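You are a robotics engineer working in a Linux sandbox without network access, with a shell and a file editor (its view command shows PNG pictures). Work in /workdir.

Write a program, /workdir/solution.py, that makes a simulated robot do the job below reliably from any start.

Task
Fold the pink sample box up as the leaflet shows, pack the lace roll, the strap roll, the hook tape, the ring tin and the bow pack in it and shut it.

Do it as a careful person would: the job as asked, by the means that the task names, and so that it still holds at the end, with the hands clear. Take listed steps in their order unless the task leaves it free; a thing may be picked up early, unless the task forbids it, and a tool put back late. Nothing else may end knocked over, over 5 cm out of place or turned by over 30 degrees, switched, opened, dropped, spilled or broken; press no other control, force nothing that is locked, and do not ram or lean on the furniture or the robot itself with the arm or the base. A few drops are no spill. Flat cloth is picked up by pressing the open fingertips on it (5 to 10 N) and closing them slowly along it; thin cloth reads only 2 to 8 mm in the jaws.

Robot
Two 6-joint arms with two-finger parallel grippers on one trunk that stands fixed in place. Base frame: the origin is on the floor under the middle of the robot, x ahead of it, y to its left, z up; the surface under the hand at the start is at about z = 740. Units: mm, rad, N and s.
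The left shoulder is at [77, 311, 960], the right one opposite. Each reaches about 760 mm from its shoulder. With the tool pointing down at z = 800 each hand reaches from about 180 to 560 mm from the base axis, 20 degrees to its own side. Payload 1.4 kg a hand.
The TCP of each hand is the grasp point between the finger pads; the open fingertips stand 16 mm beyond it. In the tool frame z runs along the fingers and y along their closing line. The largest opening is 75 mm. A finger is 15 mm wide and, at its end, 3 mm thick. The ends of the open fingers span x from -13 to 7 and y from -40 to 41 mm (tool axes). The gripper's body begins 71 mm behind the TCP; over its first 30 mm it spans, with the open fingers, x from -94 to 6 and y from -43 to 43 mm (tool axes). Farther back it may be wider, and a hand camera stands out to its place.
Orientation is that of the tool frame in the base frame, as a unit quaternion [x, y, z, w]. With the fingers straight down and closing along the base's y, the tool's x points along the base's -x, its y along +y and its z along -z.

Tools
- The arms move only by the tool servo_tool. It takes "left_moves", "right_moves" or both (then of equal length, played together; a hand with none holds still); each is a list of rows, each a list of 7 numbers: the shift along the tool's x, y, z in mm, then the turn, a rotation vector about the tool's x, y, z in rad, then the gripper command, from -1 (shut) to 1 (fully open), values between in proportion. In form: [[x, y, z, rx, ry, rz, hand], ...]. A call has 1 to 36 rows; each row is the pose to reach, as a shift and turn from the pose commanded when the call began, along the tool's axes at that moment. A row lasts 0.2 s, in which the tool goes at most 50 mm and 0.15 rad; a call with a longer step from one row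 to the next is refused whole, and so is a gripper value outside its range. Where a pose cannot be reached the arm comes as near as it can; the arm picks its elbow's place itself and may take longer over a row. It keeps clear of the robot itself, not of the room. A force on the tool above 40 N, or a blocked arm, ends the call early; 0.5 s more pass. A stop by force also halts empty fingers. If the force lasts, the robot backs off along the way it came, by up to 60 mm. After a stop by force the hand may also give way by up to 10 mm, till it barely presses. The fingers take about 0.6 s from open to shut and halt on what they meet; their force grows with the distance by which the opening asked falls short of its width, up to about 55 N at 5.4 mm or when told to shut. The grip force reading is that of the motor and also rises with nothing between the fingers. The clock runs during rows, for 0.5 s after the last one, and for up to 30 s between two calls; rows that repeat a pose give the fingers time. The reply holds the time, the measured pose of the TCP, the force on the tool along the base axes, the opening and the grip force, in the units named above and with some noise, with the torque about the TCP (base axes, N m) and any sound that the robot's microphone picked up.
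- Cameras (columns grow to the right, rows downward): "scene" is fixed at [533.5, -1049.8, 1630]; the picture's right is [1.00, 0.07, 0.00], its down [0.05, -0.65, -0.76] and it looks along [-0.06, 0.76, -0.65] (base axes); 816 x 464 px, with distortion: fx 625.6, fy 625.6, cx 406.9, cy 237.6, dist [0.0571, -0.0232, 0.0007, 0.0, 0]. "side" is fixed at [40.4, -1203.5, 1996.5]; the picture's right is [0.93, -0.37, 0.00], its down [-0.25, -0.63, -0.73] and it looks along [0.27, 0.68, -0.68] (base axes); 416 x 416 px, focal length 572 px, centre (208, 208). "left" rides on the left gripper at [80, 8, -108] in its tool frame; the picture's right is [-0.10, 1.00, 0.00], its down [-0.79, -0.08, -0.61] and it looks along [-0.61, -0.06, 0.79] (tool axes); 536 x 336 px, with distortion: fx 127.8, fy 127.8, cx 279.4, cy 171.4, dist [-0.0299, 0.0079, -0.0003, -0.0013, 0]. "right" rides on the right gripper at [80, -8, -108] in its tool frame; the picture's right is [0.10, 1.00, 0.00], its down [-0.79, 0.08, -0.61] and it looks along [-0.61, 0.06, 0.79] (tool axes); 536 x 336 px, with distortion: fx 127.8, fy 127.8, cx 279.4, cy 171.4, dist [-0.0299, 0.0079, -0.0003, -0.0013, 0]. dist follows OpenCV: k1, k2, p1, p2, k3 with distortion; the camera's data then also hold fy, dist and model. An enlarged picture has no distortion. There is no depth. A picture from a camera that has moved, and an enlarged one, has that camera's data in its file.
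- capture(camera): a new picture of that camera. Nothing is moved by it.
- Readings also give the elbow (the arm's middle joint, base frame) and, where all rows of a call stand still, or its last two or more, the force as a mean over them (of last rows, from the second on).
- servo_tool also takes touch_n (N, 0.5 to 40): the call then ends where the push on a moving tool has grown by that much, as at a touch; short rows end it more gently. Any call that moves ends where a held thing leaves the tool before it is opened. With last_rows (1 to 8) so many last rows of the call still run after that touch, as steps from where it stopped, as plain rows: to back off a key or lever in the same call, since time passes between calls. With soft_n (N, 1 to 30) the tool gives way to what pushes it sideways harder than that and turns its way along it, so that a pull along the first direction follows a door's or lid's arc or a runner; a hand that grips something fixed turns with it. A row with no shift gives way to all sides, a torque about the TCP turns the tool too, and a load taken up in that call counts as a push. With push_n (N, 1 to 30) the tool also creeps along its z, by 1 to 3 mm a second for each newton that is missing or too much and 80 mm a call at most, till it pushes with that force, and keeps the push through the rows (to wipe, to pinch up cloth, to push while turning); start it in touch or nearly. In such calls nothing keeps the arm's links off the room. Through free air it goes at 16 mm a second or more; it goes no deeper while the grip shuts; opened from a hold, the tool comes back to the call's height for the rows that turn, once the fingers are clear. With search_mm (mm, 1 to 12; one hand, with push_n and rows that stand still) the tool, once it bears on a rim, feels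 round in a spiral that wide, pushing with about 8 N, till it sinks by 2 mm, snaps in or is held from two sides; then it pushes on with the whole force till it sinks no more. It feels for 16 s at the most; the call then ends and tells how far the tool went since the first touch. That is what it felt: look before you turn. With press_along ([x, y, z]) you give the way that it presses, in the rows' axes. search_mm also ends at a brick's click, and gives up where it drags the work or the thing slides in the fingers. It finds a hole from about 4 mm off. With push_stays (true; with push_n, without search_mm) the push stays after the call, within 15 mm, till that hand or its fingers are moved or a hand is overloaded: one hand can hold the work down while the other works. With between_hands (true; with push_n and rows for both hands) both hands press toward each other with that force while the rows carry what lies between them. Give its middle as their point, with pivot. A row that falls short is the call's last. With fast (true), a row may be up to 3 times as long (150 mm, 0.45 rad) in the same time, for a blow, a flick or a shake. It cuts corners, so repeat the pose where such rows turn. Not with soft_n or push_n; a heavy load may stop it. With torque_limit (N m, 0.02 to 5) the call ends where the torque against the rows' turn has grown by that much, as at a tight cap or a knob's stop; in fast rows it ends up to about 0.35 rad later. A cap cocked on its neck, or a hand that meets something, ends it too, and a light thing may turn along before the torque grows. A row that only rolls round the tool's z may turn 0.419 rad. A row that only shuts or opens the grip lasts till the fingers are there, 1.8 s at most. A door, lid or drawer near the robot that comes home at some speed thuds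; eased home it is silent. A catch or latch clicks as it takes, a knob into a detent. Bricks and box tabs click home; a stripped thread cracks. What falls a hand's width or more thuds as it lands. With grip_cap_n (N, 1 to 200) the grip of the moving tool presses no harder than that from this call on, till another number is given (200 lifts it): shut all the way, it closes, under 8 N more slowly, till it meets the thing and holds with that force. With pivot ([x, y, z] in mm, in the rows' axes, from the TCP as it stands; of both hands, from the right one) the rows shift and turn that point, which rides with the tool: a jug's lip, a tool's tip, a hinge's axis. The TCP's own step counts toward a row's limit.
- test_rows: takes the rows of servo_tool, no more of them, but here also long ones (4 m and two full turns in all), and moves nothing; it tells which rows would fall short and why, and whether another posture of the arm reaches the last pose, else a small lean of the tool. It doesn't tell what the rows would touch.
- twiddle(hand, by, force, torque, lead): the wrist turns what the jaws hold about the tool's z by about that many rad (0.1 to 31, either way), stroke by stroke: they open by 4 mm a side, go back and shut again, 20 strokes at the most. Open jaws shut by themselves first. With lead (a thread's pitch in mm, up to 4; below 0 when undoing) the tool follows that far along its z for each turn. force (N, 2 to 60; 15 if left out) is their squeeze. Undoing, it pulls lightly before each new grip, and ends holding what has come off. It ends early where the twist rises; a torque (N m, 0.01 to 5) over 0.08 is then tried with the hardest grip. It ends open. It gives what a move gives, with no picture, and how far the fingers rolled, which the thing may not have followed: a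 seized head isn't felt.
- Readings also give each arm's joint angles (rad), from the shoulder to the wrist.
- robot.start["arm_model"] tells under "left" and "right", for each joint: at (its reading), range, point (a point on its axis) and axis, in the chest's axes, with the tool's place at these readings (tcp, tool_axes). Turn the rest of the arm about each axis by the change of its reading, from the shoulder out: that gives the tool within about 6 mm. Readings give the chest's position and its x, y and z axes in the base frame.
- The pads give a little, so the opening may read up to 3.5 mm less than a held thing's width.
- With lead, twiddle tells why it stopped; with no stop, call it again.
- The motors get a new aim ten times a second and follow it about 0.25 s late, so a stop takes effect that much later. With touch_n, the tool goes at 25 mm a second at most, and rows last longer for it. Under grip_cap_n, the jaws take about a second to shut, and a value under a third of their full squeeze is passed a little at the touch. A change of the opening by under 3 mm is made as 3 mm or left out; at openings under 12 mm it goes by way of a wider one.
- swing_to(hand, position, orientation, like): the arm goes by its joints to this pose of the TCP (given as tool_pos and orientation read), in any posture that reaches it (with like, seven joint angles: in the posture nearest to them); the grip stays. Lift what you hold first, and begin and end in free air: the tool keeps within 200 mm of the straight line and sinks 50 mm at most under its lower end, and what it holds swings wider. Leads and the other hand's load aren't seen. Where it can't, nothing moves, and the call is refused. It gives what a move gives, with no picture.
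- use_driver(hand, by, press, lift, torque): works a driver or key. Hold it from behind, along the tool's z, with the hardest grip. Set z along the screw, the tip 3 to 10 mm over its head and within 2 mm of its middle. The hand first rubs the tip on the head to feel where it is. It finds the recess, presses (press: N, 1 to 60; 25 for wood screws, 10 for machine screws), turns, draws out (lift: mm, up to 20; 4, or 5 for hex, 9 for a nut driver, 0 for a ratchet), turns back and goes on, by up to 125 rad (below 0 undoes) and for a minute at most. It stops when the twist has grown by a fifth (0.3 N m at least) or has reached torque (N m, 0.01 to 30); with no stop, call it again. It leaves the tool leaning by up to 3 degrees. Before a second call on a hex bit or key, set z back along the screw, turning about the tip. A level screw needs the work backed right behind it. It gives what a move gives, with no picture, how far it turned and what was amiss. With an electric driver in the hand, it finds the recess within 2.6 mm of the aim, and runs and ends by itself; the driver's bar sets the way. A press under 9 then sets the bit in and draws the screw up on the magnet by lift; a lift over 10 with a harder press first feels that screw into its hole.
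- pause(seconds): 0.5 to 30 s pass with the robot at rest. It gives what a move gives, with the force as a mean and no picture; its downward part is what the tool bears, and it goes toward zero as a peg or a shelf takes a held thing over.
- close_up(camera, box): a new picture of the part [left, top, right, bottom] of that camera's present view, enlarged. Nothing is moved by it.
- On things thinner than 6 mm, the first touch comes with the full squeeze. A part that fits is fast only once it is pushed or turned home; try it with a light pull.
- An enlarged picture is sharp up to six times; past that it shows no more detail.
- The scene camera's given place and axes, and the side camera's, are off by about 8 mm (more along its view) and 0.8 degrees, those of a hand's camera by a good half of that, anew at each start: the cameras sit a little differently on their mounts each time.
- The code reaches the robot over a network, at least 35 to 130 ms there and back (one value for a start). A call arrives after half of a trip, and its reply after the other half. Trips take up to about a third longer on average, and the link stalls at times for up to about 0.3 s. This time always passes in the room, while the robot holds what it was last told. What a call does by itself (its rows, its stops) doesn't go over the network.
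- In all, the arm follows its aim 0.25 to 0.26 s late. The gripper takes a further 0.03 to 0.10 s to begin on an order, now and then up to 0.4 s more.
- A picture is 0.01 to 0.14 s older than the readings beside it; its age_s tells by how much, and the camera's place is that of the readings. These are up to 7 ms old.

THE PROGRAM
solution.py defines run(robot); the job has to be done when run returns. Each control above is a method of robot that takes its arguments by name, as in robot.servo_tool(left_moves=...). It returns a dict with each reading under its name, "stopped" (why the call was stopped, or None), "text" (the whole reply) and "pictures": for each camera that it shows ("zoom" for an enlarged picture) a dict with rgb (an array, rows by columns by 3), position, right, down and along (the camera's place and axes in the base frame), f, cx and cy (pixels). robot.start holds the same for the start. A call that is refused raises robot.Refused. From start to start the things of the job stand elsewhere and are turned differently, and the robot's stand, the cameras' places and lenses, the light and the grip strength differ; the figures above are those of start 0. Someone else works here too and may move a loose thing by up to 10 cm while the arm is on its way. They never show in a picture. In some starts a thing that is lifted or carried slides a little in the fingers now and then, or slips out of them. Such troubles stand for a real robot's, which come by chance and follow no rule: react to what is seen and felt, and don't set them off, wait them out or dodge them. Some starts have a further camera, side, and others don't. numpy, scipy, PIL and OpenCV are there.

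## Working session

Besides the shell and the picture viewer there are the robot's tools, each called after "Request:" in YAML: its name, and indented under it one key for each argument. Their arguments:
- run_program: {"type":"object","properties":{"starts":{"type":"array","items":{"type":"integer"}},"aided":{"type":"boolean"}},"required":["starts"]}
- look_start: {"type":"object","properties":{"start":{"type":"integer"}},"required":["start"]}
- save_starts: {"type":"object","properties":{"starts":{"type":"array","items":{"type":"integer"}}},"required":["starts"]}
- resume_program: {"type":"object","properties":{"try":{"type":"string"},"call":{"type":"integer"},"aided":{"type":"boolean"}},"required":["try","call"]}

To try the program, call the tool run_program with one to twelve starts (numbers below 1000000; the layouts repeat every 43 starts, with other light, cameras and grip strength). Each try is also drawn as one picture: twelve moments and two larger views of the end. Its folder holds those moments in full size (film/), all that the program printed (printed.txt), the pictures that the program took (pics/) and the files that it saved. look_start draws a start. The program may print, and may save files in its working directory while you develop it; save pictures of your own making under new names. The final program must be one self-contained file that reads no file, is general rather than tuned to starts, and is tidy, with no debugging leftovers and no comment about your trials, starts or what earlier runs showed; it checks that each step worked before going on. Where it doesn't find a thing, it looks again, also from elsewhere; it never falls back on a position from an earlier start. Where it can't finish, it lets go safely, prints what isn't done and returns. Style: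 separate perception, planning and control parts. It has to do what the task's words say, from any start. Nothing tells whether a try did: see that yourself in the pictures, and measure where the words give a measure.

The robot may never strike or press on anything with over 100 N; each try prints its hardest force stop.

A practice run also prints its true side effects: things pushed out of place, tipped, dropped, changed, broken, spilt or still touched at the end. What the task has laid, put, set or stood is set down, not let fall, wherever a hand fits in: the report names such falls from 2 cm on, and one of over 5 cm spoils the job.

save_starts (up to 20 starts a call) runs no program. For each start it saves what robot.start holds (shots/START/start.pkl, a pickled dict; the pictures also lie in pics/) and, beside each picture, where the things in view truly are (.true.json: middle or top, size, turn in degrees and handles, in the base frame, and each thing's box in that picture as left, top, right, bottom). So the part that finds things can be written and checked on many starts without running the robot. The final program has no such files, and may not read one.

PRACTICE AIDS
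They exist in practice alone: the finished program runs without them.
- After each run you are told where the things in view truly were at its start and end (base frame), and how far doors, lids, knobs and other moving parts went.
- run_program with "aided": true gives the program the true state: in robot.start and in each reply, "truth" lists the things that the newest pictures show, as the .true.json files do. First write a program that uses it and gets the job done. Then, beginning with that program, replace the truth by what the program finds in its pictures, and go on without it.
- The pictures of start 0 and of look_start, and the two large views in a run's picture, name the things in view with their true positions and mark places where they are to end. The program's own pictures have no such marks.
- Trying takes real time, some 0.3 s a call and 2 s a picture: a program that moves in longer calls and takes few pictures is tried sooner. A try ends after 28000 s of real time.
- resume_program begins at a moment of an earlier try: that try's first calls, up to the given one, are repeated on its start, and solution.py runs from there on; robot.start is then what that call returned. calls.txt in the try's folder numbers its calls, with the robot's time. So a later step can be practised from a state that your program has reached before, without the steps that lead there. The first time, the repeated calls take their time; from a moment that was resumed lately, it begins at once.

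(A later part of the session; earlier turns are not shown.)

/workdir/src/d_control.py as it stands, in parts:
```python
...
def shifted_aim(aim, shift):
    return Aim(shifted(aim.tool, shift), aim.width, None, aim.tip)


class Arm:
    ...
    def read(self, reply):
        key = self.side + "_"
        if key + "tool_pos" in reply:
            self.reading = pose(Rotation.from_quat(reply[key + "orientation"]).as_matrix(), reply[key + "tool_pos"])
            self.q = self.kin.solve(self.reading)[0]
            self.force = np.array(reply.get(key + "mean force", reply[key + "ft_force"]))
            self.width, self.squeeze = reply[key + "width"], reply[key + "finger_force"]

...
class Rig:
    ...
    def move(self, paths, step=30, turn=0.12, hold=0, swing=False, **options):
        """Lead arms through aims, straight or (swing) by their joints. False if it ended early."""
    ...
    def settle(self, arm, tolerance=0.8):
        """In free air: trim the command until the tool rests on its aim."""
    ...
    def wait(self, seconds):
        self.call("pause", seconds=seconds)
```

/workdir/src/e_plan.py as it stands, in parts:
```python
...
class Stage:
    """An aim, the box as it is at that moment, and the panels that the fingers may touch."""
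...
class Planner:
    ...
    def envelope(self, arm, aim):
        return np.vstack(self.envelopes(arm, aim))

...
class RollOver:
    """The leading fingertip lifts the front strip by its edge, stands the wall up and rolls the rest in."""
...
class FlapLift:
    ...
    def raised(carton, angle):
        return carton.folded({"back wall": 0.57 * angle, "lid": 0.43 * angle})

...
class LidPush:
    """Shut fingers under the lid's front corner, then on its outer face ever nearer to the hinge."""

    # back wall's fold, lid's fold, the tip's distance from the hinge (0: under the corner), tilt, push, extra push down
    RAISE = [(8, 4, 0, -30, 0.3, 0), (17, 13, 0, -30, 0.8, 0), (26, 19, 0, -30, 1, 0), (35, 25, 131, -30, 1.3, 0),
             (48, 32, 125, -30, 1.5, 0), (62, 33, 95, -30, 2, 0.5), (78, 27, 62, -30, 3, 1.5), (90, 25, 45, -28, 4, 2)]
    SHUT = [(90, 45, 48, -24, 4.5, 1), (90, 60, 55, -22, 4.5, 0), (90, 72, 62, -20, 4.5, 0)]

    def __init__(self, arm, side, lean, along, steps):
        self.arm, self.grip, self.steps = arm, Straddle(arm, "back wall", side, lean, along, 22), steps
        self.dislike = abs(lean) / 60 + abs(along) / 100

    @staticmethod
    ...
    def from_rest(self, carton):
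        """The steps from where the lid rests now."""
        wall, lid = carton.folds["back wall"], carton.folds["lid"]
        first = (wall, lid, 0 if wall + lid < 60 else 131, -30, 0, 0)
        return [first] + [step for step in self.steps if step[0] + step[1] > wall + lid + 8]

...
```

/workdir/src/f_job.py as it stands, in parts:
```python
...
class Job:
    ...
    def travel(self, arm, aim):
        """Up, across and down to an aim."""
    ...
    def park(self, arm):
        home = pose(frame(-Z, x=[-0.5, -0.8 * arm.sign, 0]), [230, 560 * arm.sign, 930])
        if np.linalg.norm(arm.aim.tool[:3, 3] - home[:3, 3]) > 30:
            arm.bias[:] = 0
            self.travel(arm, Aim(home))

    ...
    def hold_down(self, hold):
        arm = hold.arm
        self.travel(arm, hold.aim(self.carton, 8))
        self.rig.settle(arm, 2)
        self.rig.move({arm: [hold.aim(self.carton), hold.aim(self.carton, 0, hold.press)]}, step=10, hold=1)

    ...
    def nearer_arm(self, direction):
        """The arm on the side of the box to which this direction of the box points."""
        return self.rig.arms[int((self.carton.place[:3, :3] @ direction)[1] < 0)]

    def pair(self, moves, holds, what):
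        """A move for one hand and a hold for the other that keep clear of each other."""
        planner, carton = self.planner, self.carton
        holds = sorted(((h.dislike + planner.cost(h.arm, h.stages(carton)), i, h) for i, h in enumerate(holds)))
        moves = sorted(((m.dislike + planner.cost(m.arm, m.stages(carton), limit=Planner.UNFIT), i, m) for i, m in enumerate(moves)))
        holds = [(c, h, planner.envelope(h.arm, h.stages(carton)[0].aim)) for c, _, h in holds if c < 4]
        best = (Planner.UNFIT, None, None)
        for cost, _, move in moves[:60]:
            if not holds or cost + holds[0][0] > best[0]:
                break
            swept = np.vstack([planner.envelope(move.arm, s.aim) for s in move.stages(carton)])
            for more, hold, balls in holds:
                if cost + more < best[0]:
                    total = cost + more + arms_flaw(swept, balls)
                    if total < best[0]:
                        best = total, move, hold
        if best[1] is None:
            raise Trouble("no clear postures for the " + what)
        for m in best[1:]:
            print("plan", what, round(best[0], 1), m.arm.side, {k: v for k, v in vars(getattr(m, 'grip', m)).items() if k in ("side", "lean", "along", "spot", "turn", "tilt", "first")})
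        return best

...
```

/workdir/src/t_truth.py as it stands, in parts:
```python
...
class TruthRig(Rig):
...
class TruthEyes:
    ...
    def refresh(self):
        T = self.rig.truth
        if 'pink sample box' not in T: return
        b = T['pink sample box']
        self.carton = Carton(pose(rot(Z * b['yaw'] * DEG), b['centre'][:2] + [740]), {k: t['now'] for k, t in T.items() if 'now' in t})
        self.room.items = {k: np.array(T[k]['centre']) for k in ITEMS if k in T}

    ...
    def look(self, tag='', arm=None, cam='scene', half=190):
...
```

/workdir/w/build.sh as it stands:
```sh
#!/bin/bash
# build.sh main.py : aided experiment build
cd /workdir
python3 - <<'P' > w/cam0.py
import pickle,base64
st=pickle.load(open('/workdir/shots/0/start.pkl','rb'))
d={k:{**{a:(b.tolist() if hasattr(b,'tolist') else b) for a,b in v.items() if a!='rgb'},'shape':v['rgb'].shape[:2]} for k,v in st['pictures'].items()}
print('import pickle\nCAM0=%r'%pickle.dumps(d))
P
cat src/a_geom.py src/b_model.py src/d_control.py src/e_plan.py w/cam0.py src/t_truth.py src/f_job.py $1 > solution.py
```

Request:
resume_program:
  try: "042_start0"
  call: 641
  aided: true

```text
start 0: the program ran to its end; ended at 1177 s after 144 calls; force stops 0; side effects: none; picture: runs/044_start0/film.png
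truly, at the start (base frame, mm): pink sample box middle [466.0, 69.0, 741.0], turned -167.0 degrees; lace roll middle [466.0, 343.0, 752.0], turned 137.0 degrees; pink sample box inside top [467.0, 67.0, 743.0], turned -167.0 degrees; strap roll middle [613.0, 293.0, 749.0], turned 169.0 degrees; hook tape middle [696.0, -281.0, 754.0], turned 41.0 degrees; ring tin middle [546.0, -323.0, 750.0], turned -33.0 degrees; bow pack middle [530.0, -407.0, 751.0], turned -65.0 degrees; pink sample box right lid wing middle [400.0, -158.0, 741.0], turned to 0.0 degrees (shut 90.0, open 0.0); pink sample box right back ear middle [368.0, -60.0, 741.0], turned to 0.0 degrees (shut 90.0, open 0.0); pink sample box lid middle [511.0, -130.0, 741.0], turned to 0.0 degrees (shut 90.0, open 0.0); pink sample box lid flap middle [532.0, -222.0, 741.0], turned to 0.0 degrees (shut 90.0, open 0.0); pink sample box back wall middle [489.0, -33.0, 741.0], turned to -0.0 degrees (shut 90.0, open 0.0); pink sample box right side middle [345.0, 41.0, 741.0], turned to 0.0 degrees (shut 90.0, open 0.0); pink sample box inner wall middle [432.0, 220.0, 741.0], turned to 0.0 degrees (shut 90.0, open 0.0); pink sample box left lid wing middle [623.0, -107.0, 741.0], turned to 0.0 degrees (shut 90.0, open 0.0); pink sample box wall top middle [438.0, 196.0, 741.0], turned to -0.0 degrees (shut 90.0, open 0.0)
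truly, at the end (base frame, mm): pink sample box middle [404.0, 34.0, 742.0], turned -180.0 degrees; lace roll middle [466.0, 343.0, 752.0], turned 137.0 degrees; pink sample box inside top [404.0, 32.0, 743.0], turned -180.0 degrees; strap roll middle [613.0, 293.0, 749.0], turned 169.0 degrees; hook tape middle [696.0, -281.0, 754.0], turned 41.0 degrees; ring tin middle [546.0, -323.0, 750.0], turned -33.0 degrees; bow pack middle [530.0, -407.0, 751.0], turned -65.0 degrees; pink sample box lid flap middle [404.0, -168.0, 904.0], turned to 79.6 degrees (shut 90.0, open 0.0)
truly, parts that move: pink sample box right lid wing turns from 90 (shut) to 0 (open) degrees: 0 at the start, 0 to 80.8 on the way, 80.8 at the end; pink sample box right back ear turns from 90 (shut) to 0 (open) degrees: 0 at the start, 0 to 149.5 on the way, 88 at the end; pink sample box lid turns from 90 (shut) to 0 (open) degrees: 0 at the start, -0.5 to 17.4 on the way, 5.6 at the end; pink sample box lid flap turns from 90 (shut) to 0 (open) degrees: 0 at the start, 0 to 83.7 on the way, 79.6 at the end; pink sample box back wall turns from 90 (shut) to 0 (open) degrees: -0 at the start, -2.2 to 90.6 on the way, 44.2 at the end; pink sample box right side turns from 90 (shut) to 0 (open) degrees: 0 at the start, 0 to 89.8 on the way, 89.8 at the end; pink sample box inner wall turns from 90 (shut) to 0 (open) degrees: 0 at the start, 0 to 95.7 on the way, 84.1 at the end; pink sample box left lid wing turns from 90 (shut) to 0 (open) degrees: 0 at the start, 0 to 81.2 on the way, 81.2 at the end
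plan slide right {} {}
16 slid [103.   1.  86.] F[ 2.  4. -2.] w25.3/0  | box 403 31 742 -180 
plan right back ear 2.0 left {'side': -1, 'lean': -8, 'first': 79.6}
plan right back ear 2.0 right {'spot': (-40, 240), 'turn': 0, 'lean': 0, 'tilt': 0}
plan right back ear 3.2 right {'side': -1, 'lean': -24, 'first': 79.6}
plan right back ear 3.2 left {'spot': (-40, -40), 'turn': 90, 'lean': 24, 'tilt': 0}
30 grip [77. 84. 24.] F[ 1. -1. -0.] w2.4/23 rbe=79 lf=81 llw=81 | box 403 31 742 180 
33 in [89. 57. 25.] F[-4.  3. -2.] w2.5/24 rbe=150 bw=-2 lid=2 | box 402 31 742 -180 
41 done [75. 78. 87.] F[-0. -0. -1.] w20.4/0 rbe=88 bw=-1 lid=1 | box 402 31 742 -180 
plan left back ear 3.2 left {'side': 1, 'lean': -24, 'first': 80.3}
plan left back ear 3.2 right {'spot': (-40, 240), 'turn': 90, 'lean': -24, 'tilt': 0}
58 grip [-62.  85.  23.] F[ 1. -1.  0.] w2.5/24 lbe=81 bw=0 lid=0 | box 402 31 742 -180 
61 in [-84.  41.  24.] F[ 3. -2. -1.] w2.5/23 lbe=154 bw=-2 lid=1 | box 402 31 742 -180 
69 done [-63.  77.  85.] F[ 1. -1.  1.] w20.6/0 lbe=90 bw=0 lid=0 | box 402 31 742 -180 
plan lid 1.1 right {'side': -1, 'lean': -24, 'along': 40}
plan lid 1.1 left {'spot': (-30, 10), 'turn': 30, 'lean': 12, 'tilt': 0}
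86 grip [ 43. 281.  15.] F[-0. -0.  1.] w2.4/24  | box 403 31 745 -180 2
89 lifted [ 42. 200. 166.] F[ 2.  4. -1.] w2.4/25 bw=40 lf=77 | box 403 32 744 180 2
96 done [ 58. 266. 104.] F[ 1. -0. -1.] w25.3/0 bw=13 lf=80 | box 404 32 741 180 
plan back wall 1.5 right {'side': -1, 'lean': 0, 'along': 0}
plan back wall 1.5 left {'spot': (-20, -20), 'turn': 30, 'lean': 12, 'tilt': 25}
110 push [  3. 266.  25.] F[0. 2. 0.] w0.0/0 rs=90 ls=90 fw=90 wt=95 iw=84 | box 405 32 741 180 
113 push [  3. 249.  71.] F[-3.  3. -2.] w0.0/0 lid=4 | box 405 32 742 180 
116 push [  4. 223. 110.] F[ 6.  1. -0.] w0.0/0 lid=8 | box 405 32 742 180 
119 push [  3. 186. 141.] F[ 3.  2. -1.] w0.0/0 lid=12 | box 405 32 742 180 
122 push [  2. 133. 159.] F[ 6.  3. -1.] w0.0/0 bw=64 | box 405 32 742 180 
125 push [  4.  93. 136.] F[0. 2. 2.] w0.0/0 fw=89 lid=10 | box 405 32 742 180 
128 push [  3.  72. 104.] F[-3.  1.  2.] w0.0/0 bw=91 lid=9 | box 405 32 742 180 
131 push [ 2. 71. 78.] F[4. 6. 2.] w0.0/0 rbe=90 lid=17 | box 405 32 742 180 
138 done [  2. 227. 137.] F[ 1. -1.  0.] w0.1/0 bw=44 lid=6 | box 404 34 742 -180 
144 end  rbe=88 | box 404 34 742 -180
```

```bash
cd /workdir; python3 - <<'E'
p='src/e_plan.py'; s=open(p).read()
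a=s.index('    RAISE = ['); b=s.index('    def __init__(self, arm, side, lean, along, steps)')
s=s[:a]+'''    RAISE = [(10, 2, 0, -30, 0.3, 0), (23, 6, 0, -30, 0.8, 0), (35, 8, 0, -30, 1, 0), (48, 11, 131, -30, 1.3, 0),
             (65, 12, 122, -30, 1.5, 0.3), (80, 12, 92, -30, 2, 1), (90, 13, 62, -30, 3, 1.5), (90, 22, 48, -28, 4, 1.5)]
    SHUT = [(90, 42, 48, -25, 4, 1), (90, 58, 52, -24, 4.5, 0), (90, 72, 55, -24, 5, 0)]

'''+s[b:]
s=s.replace('{"back wall": 0.57 * angle, "lid": 0.43 * angle}','{"back wall": 0.7 * angle, "lid": 0.3 * angle}')
s+='''

class Tuck:
    """Shut fingers that first bear on the front wall's top, then push the flap in behind it."""

    # inset from the front crease, height, tilt, opening, push inward, push down
    BRACE = (3, 48, -22, 0, 3, 13)
    PUSH = [(-12, 62, -25, 0, 0, 0), (0, 61, -25, 0, 1, 0), (9, 60, -25, 0, 7, 0)]

    def __init__(self, arm, side, lean, along):
        self.arm, self.roll = arm, RollOver(arm, side, lean, along)
        self.dislike = self.roll.dislike

    def aim(self, carton, height=0, press=0):
        inset, top, tilt, width, inward, down = self.BRACE
        return self.roll.aim(carton, (inset, top + height, tilt, width, inward * bool(press), down * bool(press)))

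    def stages(self, carton):
        touch = ("front wall", "wall top", "inner wall", "lid flap", "left front ear", "right front ear")
        return [Stage(aim, carton, touch) for aim in (self.aim(carton, 0, 1), self.roll.aim(carton, self.PUSH[-1]))]

    press = 13

    @staticmethod
    def options(arm):
        return [Tuck(arm, side, lean, along) for side in (1, -1) for lean in range(-24, 25, 8) for along in (-30, 0, 30)]
'''
open(p,'w').write(s)
p='src/f_job.py'; s=open(p).read()
s=s.replace("holds = [(c, h, planner.envelope(h.arm, h.stages(carton)[0].aim)) for c, _, h in holds if c < 4]","holds = [(c, h, np.vstack([planner.envelope(h.arm, s.aim) for s in h.stages(carton)])) for c, _, h in holds if c < 4]")
s+='''
    def shut_lid(self):
        rig, arm = self.rig, self.nearer_arm(Y)
        other = rig.other(arm)
        _, push, tuck = self.pair(LidPush.options(arm, LidPush.RAISE + LidPush.SHUT), Tuck.options(other), "lid")
        self.park(arm)
        self.hold_down(tuck)
        carton = self.eyes.look()
        steps = push.from_rest(carton)
        self.travel(arm, shifted_aim(push.aim(carton, steps[0]), carton.place[:3, 1] * 25))
        rig.move({arm: [push.aim(carton, step) for step in steps[:-4]]}, step=14)
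        for step in steps[-4:]:
            rig.move({arm: [push.aim(carton, step)]}, step=12)
            self.eyes.look("push", arm)
        rig.move({arm: [push.aim(carton, (90, 77, 55, -24, 9, 0))]}, step=12, hold=1)
        self.eyes.look("land", arm)
        rig.move({other: [tuck.aim(carton), shifted_aim(tuck.aim(carton), np.array([0, 0, 4]) - 15 * carton.place[:3, 1]), tuck.roll.aim(carton, tuck.PUSH[0])]}, step=15, hold=1)
        rig.settle(other, 1.5)
        self.eyes.look("ready", other, "side")
        for step in tuck.PUSH[1:]:
            aim = push.aim(carton, (90, 78, 55, -24, 12, 0))
            aim.force = aim.force - 0.3 * step[4] * carton.place[:3, 1]
            rig.move({other: [tuck.roll.aim(carton, step)], arm: [aim]}, step=6, hold=1)
            self.eyes.look("tuck", other, "side")
        rig.move({other: [tuck.roll.aim(carton, (5, 58, -25, 0, 0, 0)), tuck.roll.aim(carton, (-25, 75, -25, 0, 0, 0))]}, step=12)
        self.eyes.look("left", other, "side")
        self.park(other)
        rig.move({arm: [push.aim(carton, (90, 90, 55, -20, 18, 0))]}, step=8, hold=3)
        self.eyes.look("press", arm)
        rig.move({arm: [push.aim(carton, (90, 90, 55, -20, 0, 0)), shifted_aim(push.aim(carton, (90, 90, 55, -20, 0, 0)), 50 * Z)]}, step=15)
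        self.eyes.look("off", arm)
        self.park(arm)
'''
open(p,'w').write(s)
E
cat > w/x1.py <<'E'
def run(robot):
    rig=TruthRig(robot); job=Job(rig,TruthEyes(rig)); job.eyes.look(); job.eyes.look(cam='side')
    for k,v in {'left front ear':90,'left side':89,'right side':89,'right front ear':90,'left back ear':90,'right back ear':88,'wall top':90,'front wall':90,'inner wall':90,'left lid wing':80,'right lid wing':80,'lid flap':80,'back wall':44,'lid':6}.items(): rig.truth.setdefault(k,{'now':v})
    job.eyes.refresh(); job.eyes.hand=True; job.eyes.focus=20
    job.shut_lid()
    rig.wait(5); job.eyes.look('end',half=130); job.eyes.look('end',cam='side',half=130)
E
w/build.sh w/x1.py;  python3 w/mock.py 0 'box=(404,34,180),rs=89,ls=89,rfe=90,lfe=90,rbe=88,lbe=90,fw=90,wt=83,iw=96,lf=80,rlw=80,llw=80,bw=44,lid=6' 2>&1 | grep -E "plan|rror|route|cpu|File|Trouble"; tail -1 runs/044_start0/calls.txt
```

```text
plan lid 2.1 right {'side': -1, 'lean': 8, 'along': -25}
plan lid 2.1 left {}
cpu 1.4504399299621582
785 1177.4 s close_up
```

```bash
cd /workdir && ls && wc -l src/* && cat w/build.sh && cat w/x1.py && cat src/a_geom.py src/b_model.py
```

```text
pics
runs
shots
solution.py
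src
start0
w
   97 src/a_geom.py
  189 src/b_model.py
  157 src/d_control.py
  367 src/e_plan.py
  321 src/f_job.py
   81 src/t_truth.py
 1212 total
#!/bin/bash
# build.sh main.py : aided experiment build
cd /workdir
python3 - <<'P' > w/cam0.py
import pickle,base64
st=pickle.load(open('/workdir/shots/0/start.pkl','rb'))
d={k:{**{a:(b.tolist() if hasattr(b,'tolist') else b) for a,b in v.items() if a!='rgb'},'shape':v['rgb'].shape[:2]} for k,v in st['pictures'].items()}
print('import pickle\nCAM0=%r'%pickle.dumps(d))
P
cat src/a_geom.py src/b_model.py src/d_control.py src/e_plan.py w/cam0.py src/t_truth.py src/f_job.py $1 > solution.py
def run(robot):
    rig=TruthRig(robot); job=Job(rig,TruthEyes(rig)); job.eyes.look(); job.eyes.look(cam='side')
    for k,v in {'left front ear':90,'left side':89,'right side':89,'right front ear':90,'left back ear':90,'right back ear':88,'wall top':90,'front wall':90,'inner wall':90,'left lid wing':80,'right lid wing':80,'lid flap':80,'back wall':44,'lid':6}.items(): rig.truth.setdefault(k,{'now':v})
    job.eyes.refresh(); job.eyes.hand=True; job.eyes.focus=20
    job.shut_lid()
    rig.wait(5); job.eyes.look('end',half=130); job.eyes.look('end',cam='side',half=130)
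import itertools

import cv2
import numpy as np
from scipy.optimize import least_squares
from scipy.spatial.transform import Rotation

# ---------------------------------------------------------------------------
# Geometry (mm, rad unless a name says degrees; poses are 4 x 4 matrices)
# ---------------------------------------------------------------------------

DEG = np.pi / 180
X, Y, Z = np.eye(3)


def unit(v):
    v = np.asarray(v, float)
    return v / np.linalg.norm(v)


def cross(a, b):
    return np.array([a[1] * b[2] - a[2] * b[1], a[2] * b[0] - a[0] * b[2], a[0] * b[1] - a[1] * b[0]])


def rot(vector):
    return cv2.Rodrigues(np.asarray(vector, float))[0]


def rotvec(matrix):
    return Rotation.from_matrix(matrix).as_rotvec()


def pose(rotation, position):
    T = np.eye(4)
    T[:3, :3], T[:3, 3] = rotation, position
    return T


def twist(x):
    """The pose for a rotation vector followed by a shift."""
    return pose(rot(x[:3]), x[3:6])


def inverse(T):
    return pose(T[:3, :3].T, -T[:3, :3].T @ T[:3, 3])


def apply(T, points):
    return np.asarray(points, float) @ T[:3, :3].T + T[:3, 3]


def about(axis, point, angle):
    R = rot(np.asarray(axis, float) * angle)
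    return pose(R, point - R @ point)


def shifted(T, shift):
    return pose(T[:3, :3], T[:3, 3] + shift)


def between(A, B, t):
    R = A[:3, :3] @ rot(t * rotvec(A[:3, :3].T @ B[:3, :3]))
    return pose(R, A[:3, 3] + t * (B[:3, 3] - A[:3, 3]))


def frame(z, x=None, y=None):
    """Axes with this z, and x or y as near as can be to the one given."""
    z = unit(z)
    if x is None:
        x = cross(y, z)
    x = unit(np.asarray(x, float) - z * np.dot(x, z))
    return np.stack([x, cross(z, x), z], 1)


def heading(angle):
    return np.array([np.cos(angle), np.sin(angle), 0.0])


def yaw_of(T):
    return np.arctan2(T[1, 0], T[0, 0])


def wrapped(angle):
    return (angle + np.pi) % (2 * np.pi) - np.pi


def sind(degrees):
    return np.sin(degrees * DEG)


def cosd(degrees):
    return np.cos(degrees * DEG)


class Trouble(Exception):
    """A step did not come out as it should."""


# ---------------------------------------------------------------------------
# Models: arm, hand and carton
# ---------------------------------------------------------------------------

JOINTS = [0, 1, 3, 4, 5, 6]                                  # the six that move, of the seven read
STIFFNESS = np.array([80, 80, 80, 10, 10, 10.0])             # N m per rad
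BACKLASH = np.array([2, 5.5, 3, 3, 3.5, 2]) * 1e-3
LINK_FLEX = np.radians([0, 0.05, 0.15, 0.7, 1.1, 0])         # rad per N m that the readings miss
TIP = np.array([0, 0, 16.0])


class Kinematics:
    def __init__(self, start, side):
        model, chest = start["arm_model"][side], np.array(start["chest position"])
        self.at = np.array(model["at"])[JOINTS]
        self.range = np.array(model["range"])[JOINTS]
        self.points = np.array(model["point"])[JOINTS] + chest
        self.axes = np.array([unit(model["axis"][j]) for j in JOINTS])
        axes = Rotation.from_matrix(np.array(model["tool_axes"]).T).as_matrix()
        self.tool = pose(axes, np.array(model["tcp"]) + chest)
        T, p, a = self.chain([0, 0, 0, 0, np.pi / 2, 0])
        forearm = p[3] - p[2]
        self.origin, self.shoulder = p[0], p[1] - p[0]
        self.links = np.linalg.norm(p[2] - p[1]), np.hypot(forearm[0], forearm[2]), p[4][2] - p[3][2]
        self.crank = np.arctan2(forearm[0], forearm[2])
        self.wrist = apply(inverse(T), [p[3][0], p[3][1], p[4][2]])
        self.upright = T[:3, :3]
        self.signs = np.sign([a[0][2], a[4][0], a[5][2]])

    def chain(self, q):
        """The tool's pose, and a point on and the direction of each joint's axis."""
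        T, points, axes = np.eye(4), [], []
        for j in range(6):
            points.append(T[:3, :3] @ self.points[j] + T[:3, 3])
            axes.append(T[:3, :3] @ self.axes[j])
            T = T @ about(self.axes[j], self.points[j], q[j] - self.at[j])
        return T @ self.tool, np.array(points), np.array(axes)

    def forward(self, q):
        return self.chain(q)[0]

    def solve(self, T):
        """Joint angles for a tool pose, and their margin to the ends of travel (below 0: no reach)."""
        upper, fore, last = self.links
        w = apply(T, self.wrist) - self.origin
        yaw = np.arctan2(w[1], w[0])
        R = rot(-yaw * Z) @ T[:3, :3] @ self.upright.T
        pitch = np.arctan2(R[0, 2], R[2, 2]) % (2 * np.pi)
        out = np.hypot(w[0], w[1]) - self.shoulder[0] - last * np.sin(pitch)
        up = w[2] - self.shoulder[2] - last * np.cos(pitch)
        c = (out ** 2 + up ** 2 - upper ** 2 - fore ** 2) / (2 * upper * fore)
        bend = np.arccos(np.clip(c, -1, 1))
        lift = np.arctan2(out, up) - np.arctan2(fore * np.sin(bend), upper + fore * np.cos(bend))
        elbow = bend - self.crank
        q = np.array([yaw * self.signs[0], lift, elbow, pitch - lift - elbow,
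                      np.pi / 2 + np.arcsin(np.clip(-R[1, 2], -1, 1)) * self.signs[1],
                      np.arctan2(R[1, 0], R[1, 1]) * self.signs[2]])
        return q, min(self.margin(q), 4 * (0.97 - c))

    def margin(self, q):
        return min(np.min(q - self.range[:, 0]), np.min(self.range[:, 1] - q))

    def gravity(self, q):
        """Joint torques from the arm's own weight."""
        T, p, a = self.chain(q)
        centres = np.array([(p[1] + p[2]) / 2, (p[2] + p[3]) / 2, p[3], p[4], apply(T, [-44, 0, -100])])
        masses = np.triu(np.tile([1.5, 1.0, 0.45, 0.4, 0.7], (6, 1)), -1)
        levers = masses @ centres - masses.sum(1)[:, None] * p
        return -9.81e-3 * (a[:, 0] * levers[:, 1] - a[:, 1] * levers[:, 0])


def finger_balls(width):
    """The two finger plates as balls (x, y, z, radius) in the tool frame."""
    edges = [(4, z) for z in (14, 2, -12, -28, -46, -66)]
    edges += [(-5 - 0.74 * (14 - z), z) for z in (14, 2, -12, -28, -46, -66)] + [(-20, -46)]
    return np.array([(x, side * (width / 2 + 2), z, 2.0) for x, z in edges for side in (1, -1)])


def both_sides(balls):
    return [(x, side * y, z, r) for x, y, z, r in balls for side in (1, -1)]


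HAND_CORE = [(-44, 0, -135, 34), (-44, 0, -178, 36), (84, 0, -108, 25), (50, 0, -135, 14), (15, 0, -138, 14)]
HAND_BALLS = np.array(both_sides([(-74, 23, -91, 20), (-44, 23, -91, 20), (-14, 23, -91, 20),
                                  (-70, 44, -118, 20), (-18, 44, -118, 20)]) + HAND_CORE, float)
# The wider envelope by which the robot keeps its hands apart.
GUARD_BALLS = np.array(both_sides([(8, 52, -5, 22), (-20, 45, -50, 16), (-88, 74, -132, 22), (-55, 78, -130, 20),
                                   (-22, 84, -130, 20), (-95, 28, -82, 16), (-20, 30, -92, 18)]) + HAND_CORE, float)
LINK_BALLS = 8          # the last so many of an arm's balls are its forearm and upper arm


def arm_balls(kinematics, q, hand):
    """A hand's balls and those of wrist and links, in the base frame."""
    T, p, _ = kinematics.chain(q)
    wrist = apply(T, kinematics.wrist)
    links = [(*wrist, 36), (*(wrist + p[3]) / 2, 40)]
    links += [(*(p[3] + t * (p[2] - p[3])), 42) for t in (0, 0.2, 0.4, 0.6, 0.8, 1)]
    links += [(*(p[2] + t * (p[1] - p[2])), 48) for t in (0.25, 0.5)]
    return np.vstack([np.c_[apply(T, hand[:, :3]), hand[:, 3]], links])


CARD = 2.8


class Panel:
    """A piece of the blank, in the flat: its crease lies `at` from the base's middle, along `out`."""

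    def __init__(self, parent, out, at, corners):
        self.parent, self.out = parent, np.array(out, float)
        self.crease = self.out * at + Z * CARD / 2
        self.axis = cross(self.out, Z)
        corners = np.array(corners, float)
        if cv2.contourArea(corners.astype(np.float32), True) < 0:
            corners = corners[::-1]
        self.corners = corners
        sides = np.roll(corners, -1, 0) - corners
        self.normals = np.c_[sides[:, 1], -sides[:, 0]] / np.linalg.norm(sides, axis=1)[:, None]
        self.offsets = np.sum(self.normals * corners, 1)
        reach = corners @ self.out[:2] - at
        self.depth = reach.max()
        self.edge = np.r_[corners[reach > self.depth - 1].mean(0), CARD / 2]      # the middle of its outer edge

    def outside(self, points):
        """How far points (..., 2) lie outside the outline."""
        return np.max(points @ self.normals.T - self.offsets, -1)


def make_panels():
    def band(half, near, far, far_half=None):
        far_half = far_half or half
        return [(-half, near), (half, near), (far_half, far), (-far_half, far)]

    panels = {"base": Panel(None, Y, 0, band(101.5, -81.6, 81.6))}
    for name, s in (("right", 1), ("left", -1)):
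        def mirrored(corners):
            return [(s * x, y) for x, y in corners]
        panels[name + " side"] = Panel("base", s * X, 101.5, mirrored(
            [(101.5, -78.5), (146.5, -78.5), (146.5, 78.5), (101.5, 78.5)]))
        panels[name + " front ear"] = Panel(name + " side", -Y, 78.3, mirrored(
            [(104.3, -78.5), (104.3, -137.1), (134.5, -137.1), (144.6, -116.9), (144.6, -78.5)]))
        panels[name + " back ear"] = Panel(name + " side", Y, 78.3, mirrored(
            [(104.3, 78.5), (144.6, 78.5), (144.6, 110.4), (134.6, 130.5), (104.3, 130.5)]))
    panels["front wall"] = Panel("base", -Y, 81.6, band(103.3, -81.6, -126.8))
    panels["wall top"] = Panel("front wall", -Y, 126.8, band(98.8, -126.8, -133.3))
    panels["inner wall"] = Panel("wall top", -Y, 133.3, band(98.8, -133.3, -176.5, 95.9))
    panels["back wall"] = Panel("base", Y, 81.6, band(102.5, 81.6, 126.7))
    panels["lid"] = Panel("back wall", Y, 126.7, band(98, 126.7, 279.6))
    panels["lid flap"] = Panel("lid", Y, 279.6, band(92.4, 279.6, 316.3, 80.6))
    for name, s in (("right", 1), ("left", -1)):
        outline = [(98, 132), (111, 138.1), (119.9, 148), (127.2, 159.6), (134.1, 173.4), (134.2, 258.5), (98, 272.8)]
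        panels[name + " lid wing"] = Panel("lid", s * X, 97, [(s * x, y) for x, y in outline])
    return panels


PANELS = make_panels()


class Carton:
    """Where the box lies and how far each crease is folded (degrees)."""

    def __init__(self, place, folds=None):
        self.place = place
        self.folds = {name: 0.0 for name in PANELS}
        self.folds.update(folds or {})

    def folded(self, folds):
        return Carton(self.place, {**self.folds, **folds})

    def frames(self):
        """For each panel, the pose that takes its flat coordinates to the base frame."""
        frames = {}
        for name, panel in PANELS.items():
            if panel.parent is None:
                frames[name] = self.place
            else:
                frames[name] = frames[panel.parent] @ about(panel.axis, panel.crease, self.folds[name] * DEG)
        return frames

    def gap(self, balls, ignore=()):
        """The least distance from the balls to the card."""
        least = np.inf
        for name, T in self.frames().items():
            if name not in ignore:
                local = (balls[:, :3] - T[:3, 3]) @ T[:3, :3]
                beside = np.maximum(PANELS[name].outside(local[:, :2]), 0)
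                least = min(least, np.min(np.hypot(beside, local[:, 2] - CARD / 2) - balls[:, 3]) - CARD / 2)
        return least
```

```bash
cd /workdir && cat src/d_control.py src/t_truth.py
```

```text
# ---------------------------------------------------------------------------
# Control: soft arms brought to true poses, with set forces
# ---------------------------------------------------------------------------

class Aim:
    """A true tool pose; the force that the point `tip` is to exert there; the opening to ask for."""

    def __init__(self, tool, width=None, force=None, tip=TIP):
        self.tool, self.width, self.force, self.tip = tool, width, force, np.asarray(tip, float)


def aim_tip(axes, point, width=None, force=None, tip=TIP):
    return Aim(pose(axes, point - axes @ tip), width, force, tip)


def shifted_aim(aim, shift):
    return Aim(shifted(aim.tool, shift), aim.width, None, aim.tip)


class Arm:
    def __init__(self, side, start):
        self.side, self.sign = side, 1 if side == "left" else -1
        self.kin = Kinematics(start, side)
        self.mount, self.offsets, self.flex = np.eye(4), np.zeros(6), LINK_FLEX.copy()
        self.bias = np.zeros(6)
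        self.read(start)
        self.resync()
        self.opening = min(75.0, self.width)

    def read(self, reply):
        key = self.side + "_"
        if key + "tool_pos" in reply:
            self.reading = pose(Rotation.from_quat(reply[key + "orientation"]).as_matrix(), reply[key + "tool_pos"])
            self.q = self.kin.solve(self.reading)[0]
            self.force = np.array(reply.get(key + "mean force", reply[key + "ft_force"]))
            self.width, self.squeeze = reply[key + "width"], reply[key + "finger_force"]

    def resync(self):
        """After a stop the robot's commanded pose is the measured one."""
        self.commanded, self.wanted, self.passed = self.reading.copy(), self.q.copy(), self.q.copy()
        self.load, self.play = np.zeros(6), np.zeros(6)
        self.aim = Aim(self.true())

    def pose_at(self, q, load=0):
        """Where the tool truly is at these joint readings."""
        return self.mount @ self.kin.forward(q + self.offsets + self.flex * (self.kin.gravity(q) - load))

    def true(self):
        return self.pose_at(self.q, self.load)

    def joints(self, tool):
        """The joint readings at which the tool truly has this pose, and their margin."""
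        q, margin = self.kin.solve(inverse(self.mount) @ tool)
        q = q - self.offsets
        q = q - self.flex * self.kin.gravity(q)
        return q, min(margin, self.kin.margin(q))

    def order(self, aim):
        """For an aim: the joints at rest there, the joints to command, and the torques of its force."""
        q = self.joints(aim.tool)[0]
        torques = np.zeros(6)
        if aim.force is not None:
            T, points, axes = self.kin.chain(q)
            torques = np.cross(axes, apply(T, aim.tip) - points) @ aim.force / 1000
        return q, q + torques * (1 / STIFFNESS + self.flex), torques

    def row(self, q, opening):
        """The row for these joints, led through the backlash, and the pose that it commands."""
        self.play = np.clip(self.play + 2 * (q - self.passed), -BACKLASH, BACKLASH)
        self.passed = q
        T = self.kin.forward(q + self.play)
        step = inverse(self.commanded) @ T
        return [*map(float, step[:3, 3]), *map(float, rotvec(step[:3, :3])), float(np.clip(opening / 37.5 - 1, -1, 1))], T


class Rig:
    """Both arms of the robot."""

    def __init__(self, robot):
        self.robot = robot
        self.arms = Arm("left", robot.start), Arm("right", robot.start)
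        self.clicks = 0

    def other(self, arm):
        return self.arms[arm is self.arms[0]]

    def call(self, name, **arguments):
        reply = getattr(self.robot, name)(**arguments)
        for arm in self.arms:
            arm.read(reply)
        self.clicks += sum(line.count("click") for line in reply["text"].splitlines() if line.startswith("heard"))
        self.note(name, reply)
        return reply

    def note(self, name, reply):
        pass

    def move(self, paths, step=30, turn=0.12, hold=0, swing=False, **options):
        """Lead arms through aims, straight or (swing) by their joints. False if it ended early."""
        step, turn = min(step, 38), min(turn, 0.125)
        tracks = {arm: [(arm.wanted, arm.opening)] for arm in paths}
        for aims in zip(*paths.values()):
            legs = {}
            for arm, aim in zip(paths, aims):
                start, opening = tracks[arm][-1]
                end = start
                if aim.tool is not None:
                    arm.goal, end, arm.load = arm.order(aim)
                    end, arm.aim = end + arm.bias, aim
                legs[arm] = start, end, opening if aim.width is None else aim.width
            count = max(self.rows_needed(arm, *legs[arm][:2], step, turn, swing) for arm in paths)
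            for arm, (start, end, opening) in legs.items():
                tracks[arm] += [(q, opening) for q in self.leg(arm, start, end, count, swing)]
        tracks = {arm: track[1:] + track[-1:] * hold for arm, track in tracks.items()}
        for first in range(0, len(next(iter(tracks.values()))), 36):
            rows = {arm: [arm.row(*point) for point in track[first:first + 36]] for arm, track in tracks.items()}
            reply = self.call("servo_tool", **{arm.side + "_moves": [r[0] for r in rows[arm]] for arm in paths}, **options)
            for arm in paths:
                arm.commanded = rows[arm][-1][1]
                arm.wanted, arm.opening = tracks[arm][first + len(rows[arm]) - 1]
            if reply["stopped"] or "out of reach" in reply["text"]:
                for arm in paths:
                    arm.resync()
                return False
        return True

    @staticmethod
    def leg(arm, start, end, count, swing):
        shares = np.arange(1, count) / count
        if swing:
            return [start + t * (end - start) for t in shares] + [end]
        A, B = arm.kin.forward(start), arm.kin.forward(end)
        return [arm.kin.solve(between(A, B, t))[0] for t in shares] + [end]

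    def rows_needed(self, arm, start, end, step, turn, swing):
        probes = 6 if swing else 1
        poses = [arm.kin.forward(q) for q in [start] + self.leg(arm, start, end, probes, swing)]
        strides = [inverse(A) @ B for A, B in zip(poses, poses[1:])]
        need = max(max(np.linalg.norm(D[:3, 3]) / step, np.linalg.norm(rotvec(D[:3, :3])) / turn) for D in strides)
        return max(1, int(np.ceil(need * probes)))

    def settle(self, arm, tolerance=0.8):
        """In free air: trim the command until the tool rests on its aim."""
        for _ in range(3):
            miss = inverse(arm.aim.tool) @ arm.true()
            if np.linalg.norm(miss[:3, 3]) + 50 * np.linalg.norm(rotvec(miss[:3, :3])) < tolerance:
                return
            arm.bias = np.clip(arm.bias + 0.7 * (arm.goal - arm.q), -0.04, 0.04)
            self.move({arm: [Aim(arm.aim.tool, tip=arm.aim.tip)]}, hold=2)

    def grip(self, arm, width, hold=0, **options):
        return self.move({arm: [Aim(None, width)]}, hold=hold, **options)

    def wait(self, seconds):
        self.call("pause", seconds=seconds)


# ---- practice scaffolding ----
np.set_printoptions(precision=2, suppress=True, linewidth=200)
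ITEMS = {"lace roll": (27, 24), "strap roll": (26, 18), "hook tape": (24, 28), "ring tin": (23.5, 20), "bow pack": (36, 22)}


class Room:
    def __init__(self):
        self.height = 740.0
        self.items = {}
        self.foot = 665

    def gap(self, balls, spare=None):
        least = np.min(self.foot + 0.3 * (balls[:, 2] - self.height) - balls[:, 0] - balls[:, 3]
                       + np.maximum(0, np.abs(balls[:, 1] - 50) - 200))
        for name, p in self.items.items():
            if name != spare:
                r, h = ITEMS[name]
                d = np.hypot(np.maximum(0, np.hypot(*(balls[:, :2] - p[:2]).T) - r), np.maximum(0, balls[:, 2] - self.height - h))
                least = min(least, np.min(d - balls[:, 3]))
        return least


def project(c, P):
    P = np.asarray(P, float); sh = P.shape[:-1]; P = P.reshape(-1, 3) - np.array(c['position'])
    z = P @ np.array(c['along']); x = P @ np.array(c['right']) / z; y = P @ np.array(c['down']) / z
    if c.get('dist') is not None:
        k1, k2, p1, p2, k3 = c['dist']; r2 = x * x + y * y; g = 1 + k1 * r2 + k2 * r2 ** 2 + k3 * r2 ** 3
        x, y = x * g + 2 * p1 * x * y + p2 * (r2 + 2 * x * x), y * g + p1 * (r2 + 2 * y * y) + 2 * p2 * x * y
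    return np.stack([c['f'] * x + c['cx'], c.get('fy', c['f']) * y + c['cy']], -1).reshape(sh + (2,))


def short(k): return ''.join(w[0] for w in k.split()) if ' ' in k else k


class TruthRig(Rig):
    def __init__(self, robot):
        self.truth = {}; self.n = 0
        super().__init__(robot)
        self.note('start', robot.start); self.n = 0
        L, R = self.arms
        R.offsets = np.radians([-0.61, 0.1, -0.69, -3.54, -2.57, -1.31]); R.mount = twist(np.r_[np.radians([-0.09, -1.06, 0.12]), 2.15, -5.32, -1.5]); R.flex = np.radians([0, 0.06, 0.14, 0.57, 1.36, 0])
        L.offsets = np.radians([-0.44, -0.2, -0.05, 1.4, 0.69, 0.19]); L.mount = twist(np.r_[np.radians([0.16, -0.74, -0.27]), 18.77, 0.48, -2.77]); L.flex = np.radians([0, 0.04, 0.17, 0.84, 1.01, 0])
        L.resync(); R.resync()

    def note(self, name, r):
        self.n += 1
        for t in r.get('truth', []): self.truth[t['name'].replace('pink sample box ', '')] = t
        if name in ('servo_tool', 'pause'):
            extra = [l for l in r['text'].split('\n') if not l.startswith(('left_', 'right_', 'time_s', 'chest', 'stops so', 'left joints', 'right joints'))]
            if extra: print('NOTE', self.n, extra)


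class TruthEyes:
    def __init__(self, rig):
        self.rig = rig; self.room = Room(); self.cam = pickle.loads(CAM0); self.carton = None; self.refresh()

    def refresh(self):
        T = self.rig.truth
        if 'pink sample box' not in T: return
        b = T['pink sample box']
        self.carton = Carton(pose(rot(Z * b['yaw'] * DEG), b['centre'][:2] + [740]), {k: t['now'] for k, t in T.items() if 'now' in t})
        self.room.items = {k: np.array(T[k]['centre']) for k in ITEMS if k in T}

    def zoom(self, P, half, cam='scene'):
        c = self.cam[cam]; u, v = project(c, P); h = half * c['f'] / np.linalg.norm(np.array(P) - c['position']); H, W = c['shape']
        self.rig.call('close_up', camera=cam, box=[int(v) for v in [max(0, u - h), max(0, v - h), min(W, u + h), min(H, v + h)]])

    def look(self, tag='', arm=None, cam='scene', half=190):
        P = apply(self.carton.place, [0, getattr(self, 'focus', 0), 30]) if self.carton else [430, 50, 760]
        self.zoom(P, half, cam)
        if arm is not None and getattr(self, 'hand', False): self.rig.call('close_up', camera=arm.side, box=[160, 70, 400, 280])
        self.refresh()
        if tag:
            b = self.rig.truth['pink sample box']; Bi = inverse(self.carton.place)
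            s = '' if arm is None else '%s F%s w%.1f/%.0f' % (apply(Bi @ arm.true(), arm.aim.tip).round(), (Bi[:3, :3] @ arm.force).round(), arm.width, arm.squeeze)
            now = {short(k): round(v) for k, v in self.carton.folds.items()}; old = getattr(self, 'old', now)
            print(self.rig.n, tag, s, ' '.join('%s=%d' % (k, v) for k, v in now.items() if v != old.get(k, 0)), '| box', *map(int, b['centre']), int(b['yaw']), b['tilt'] or '')
            self.old = now
        return self.carton
```

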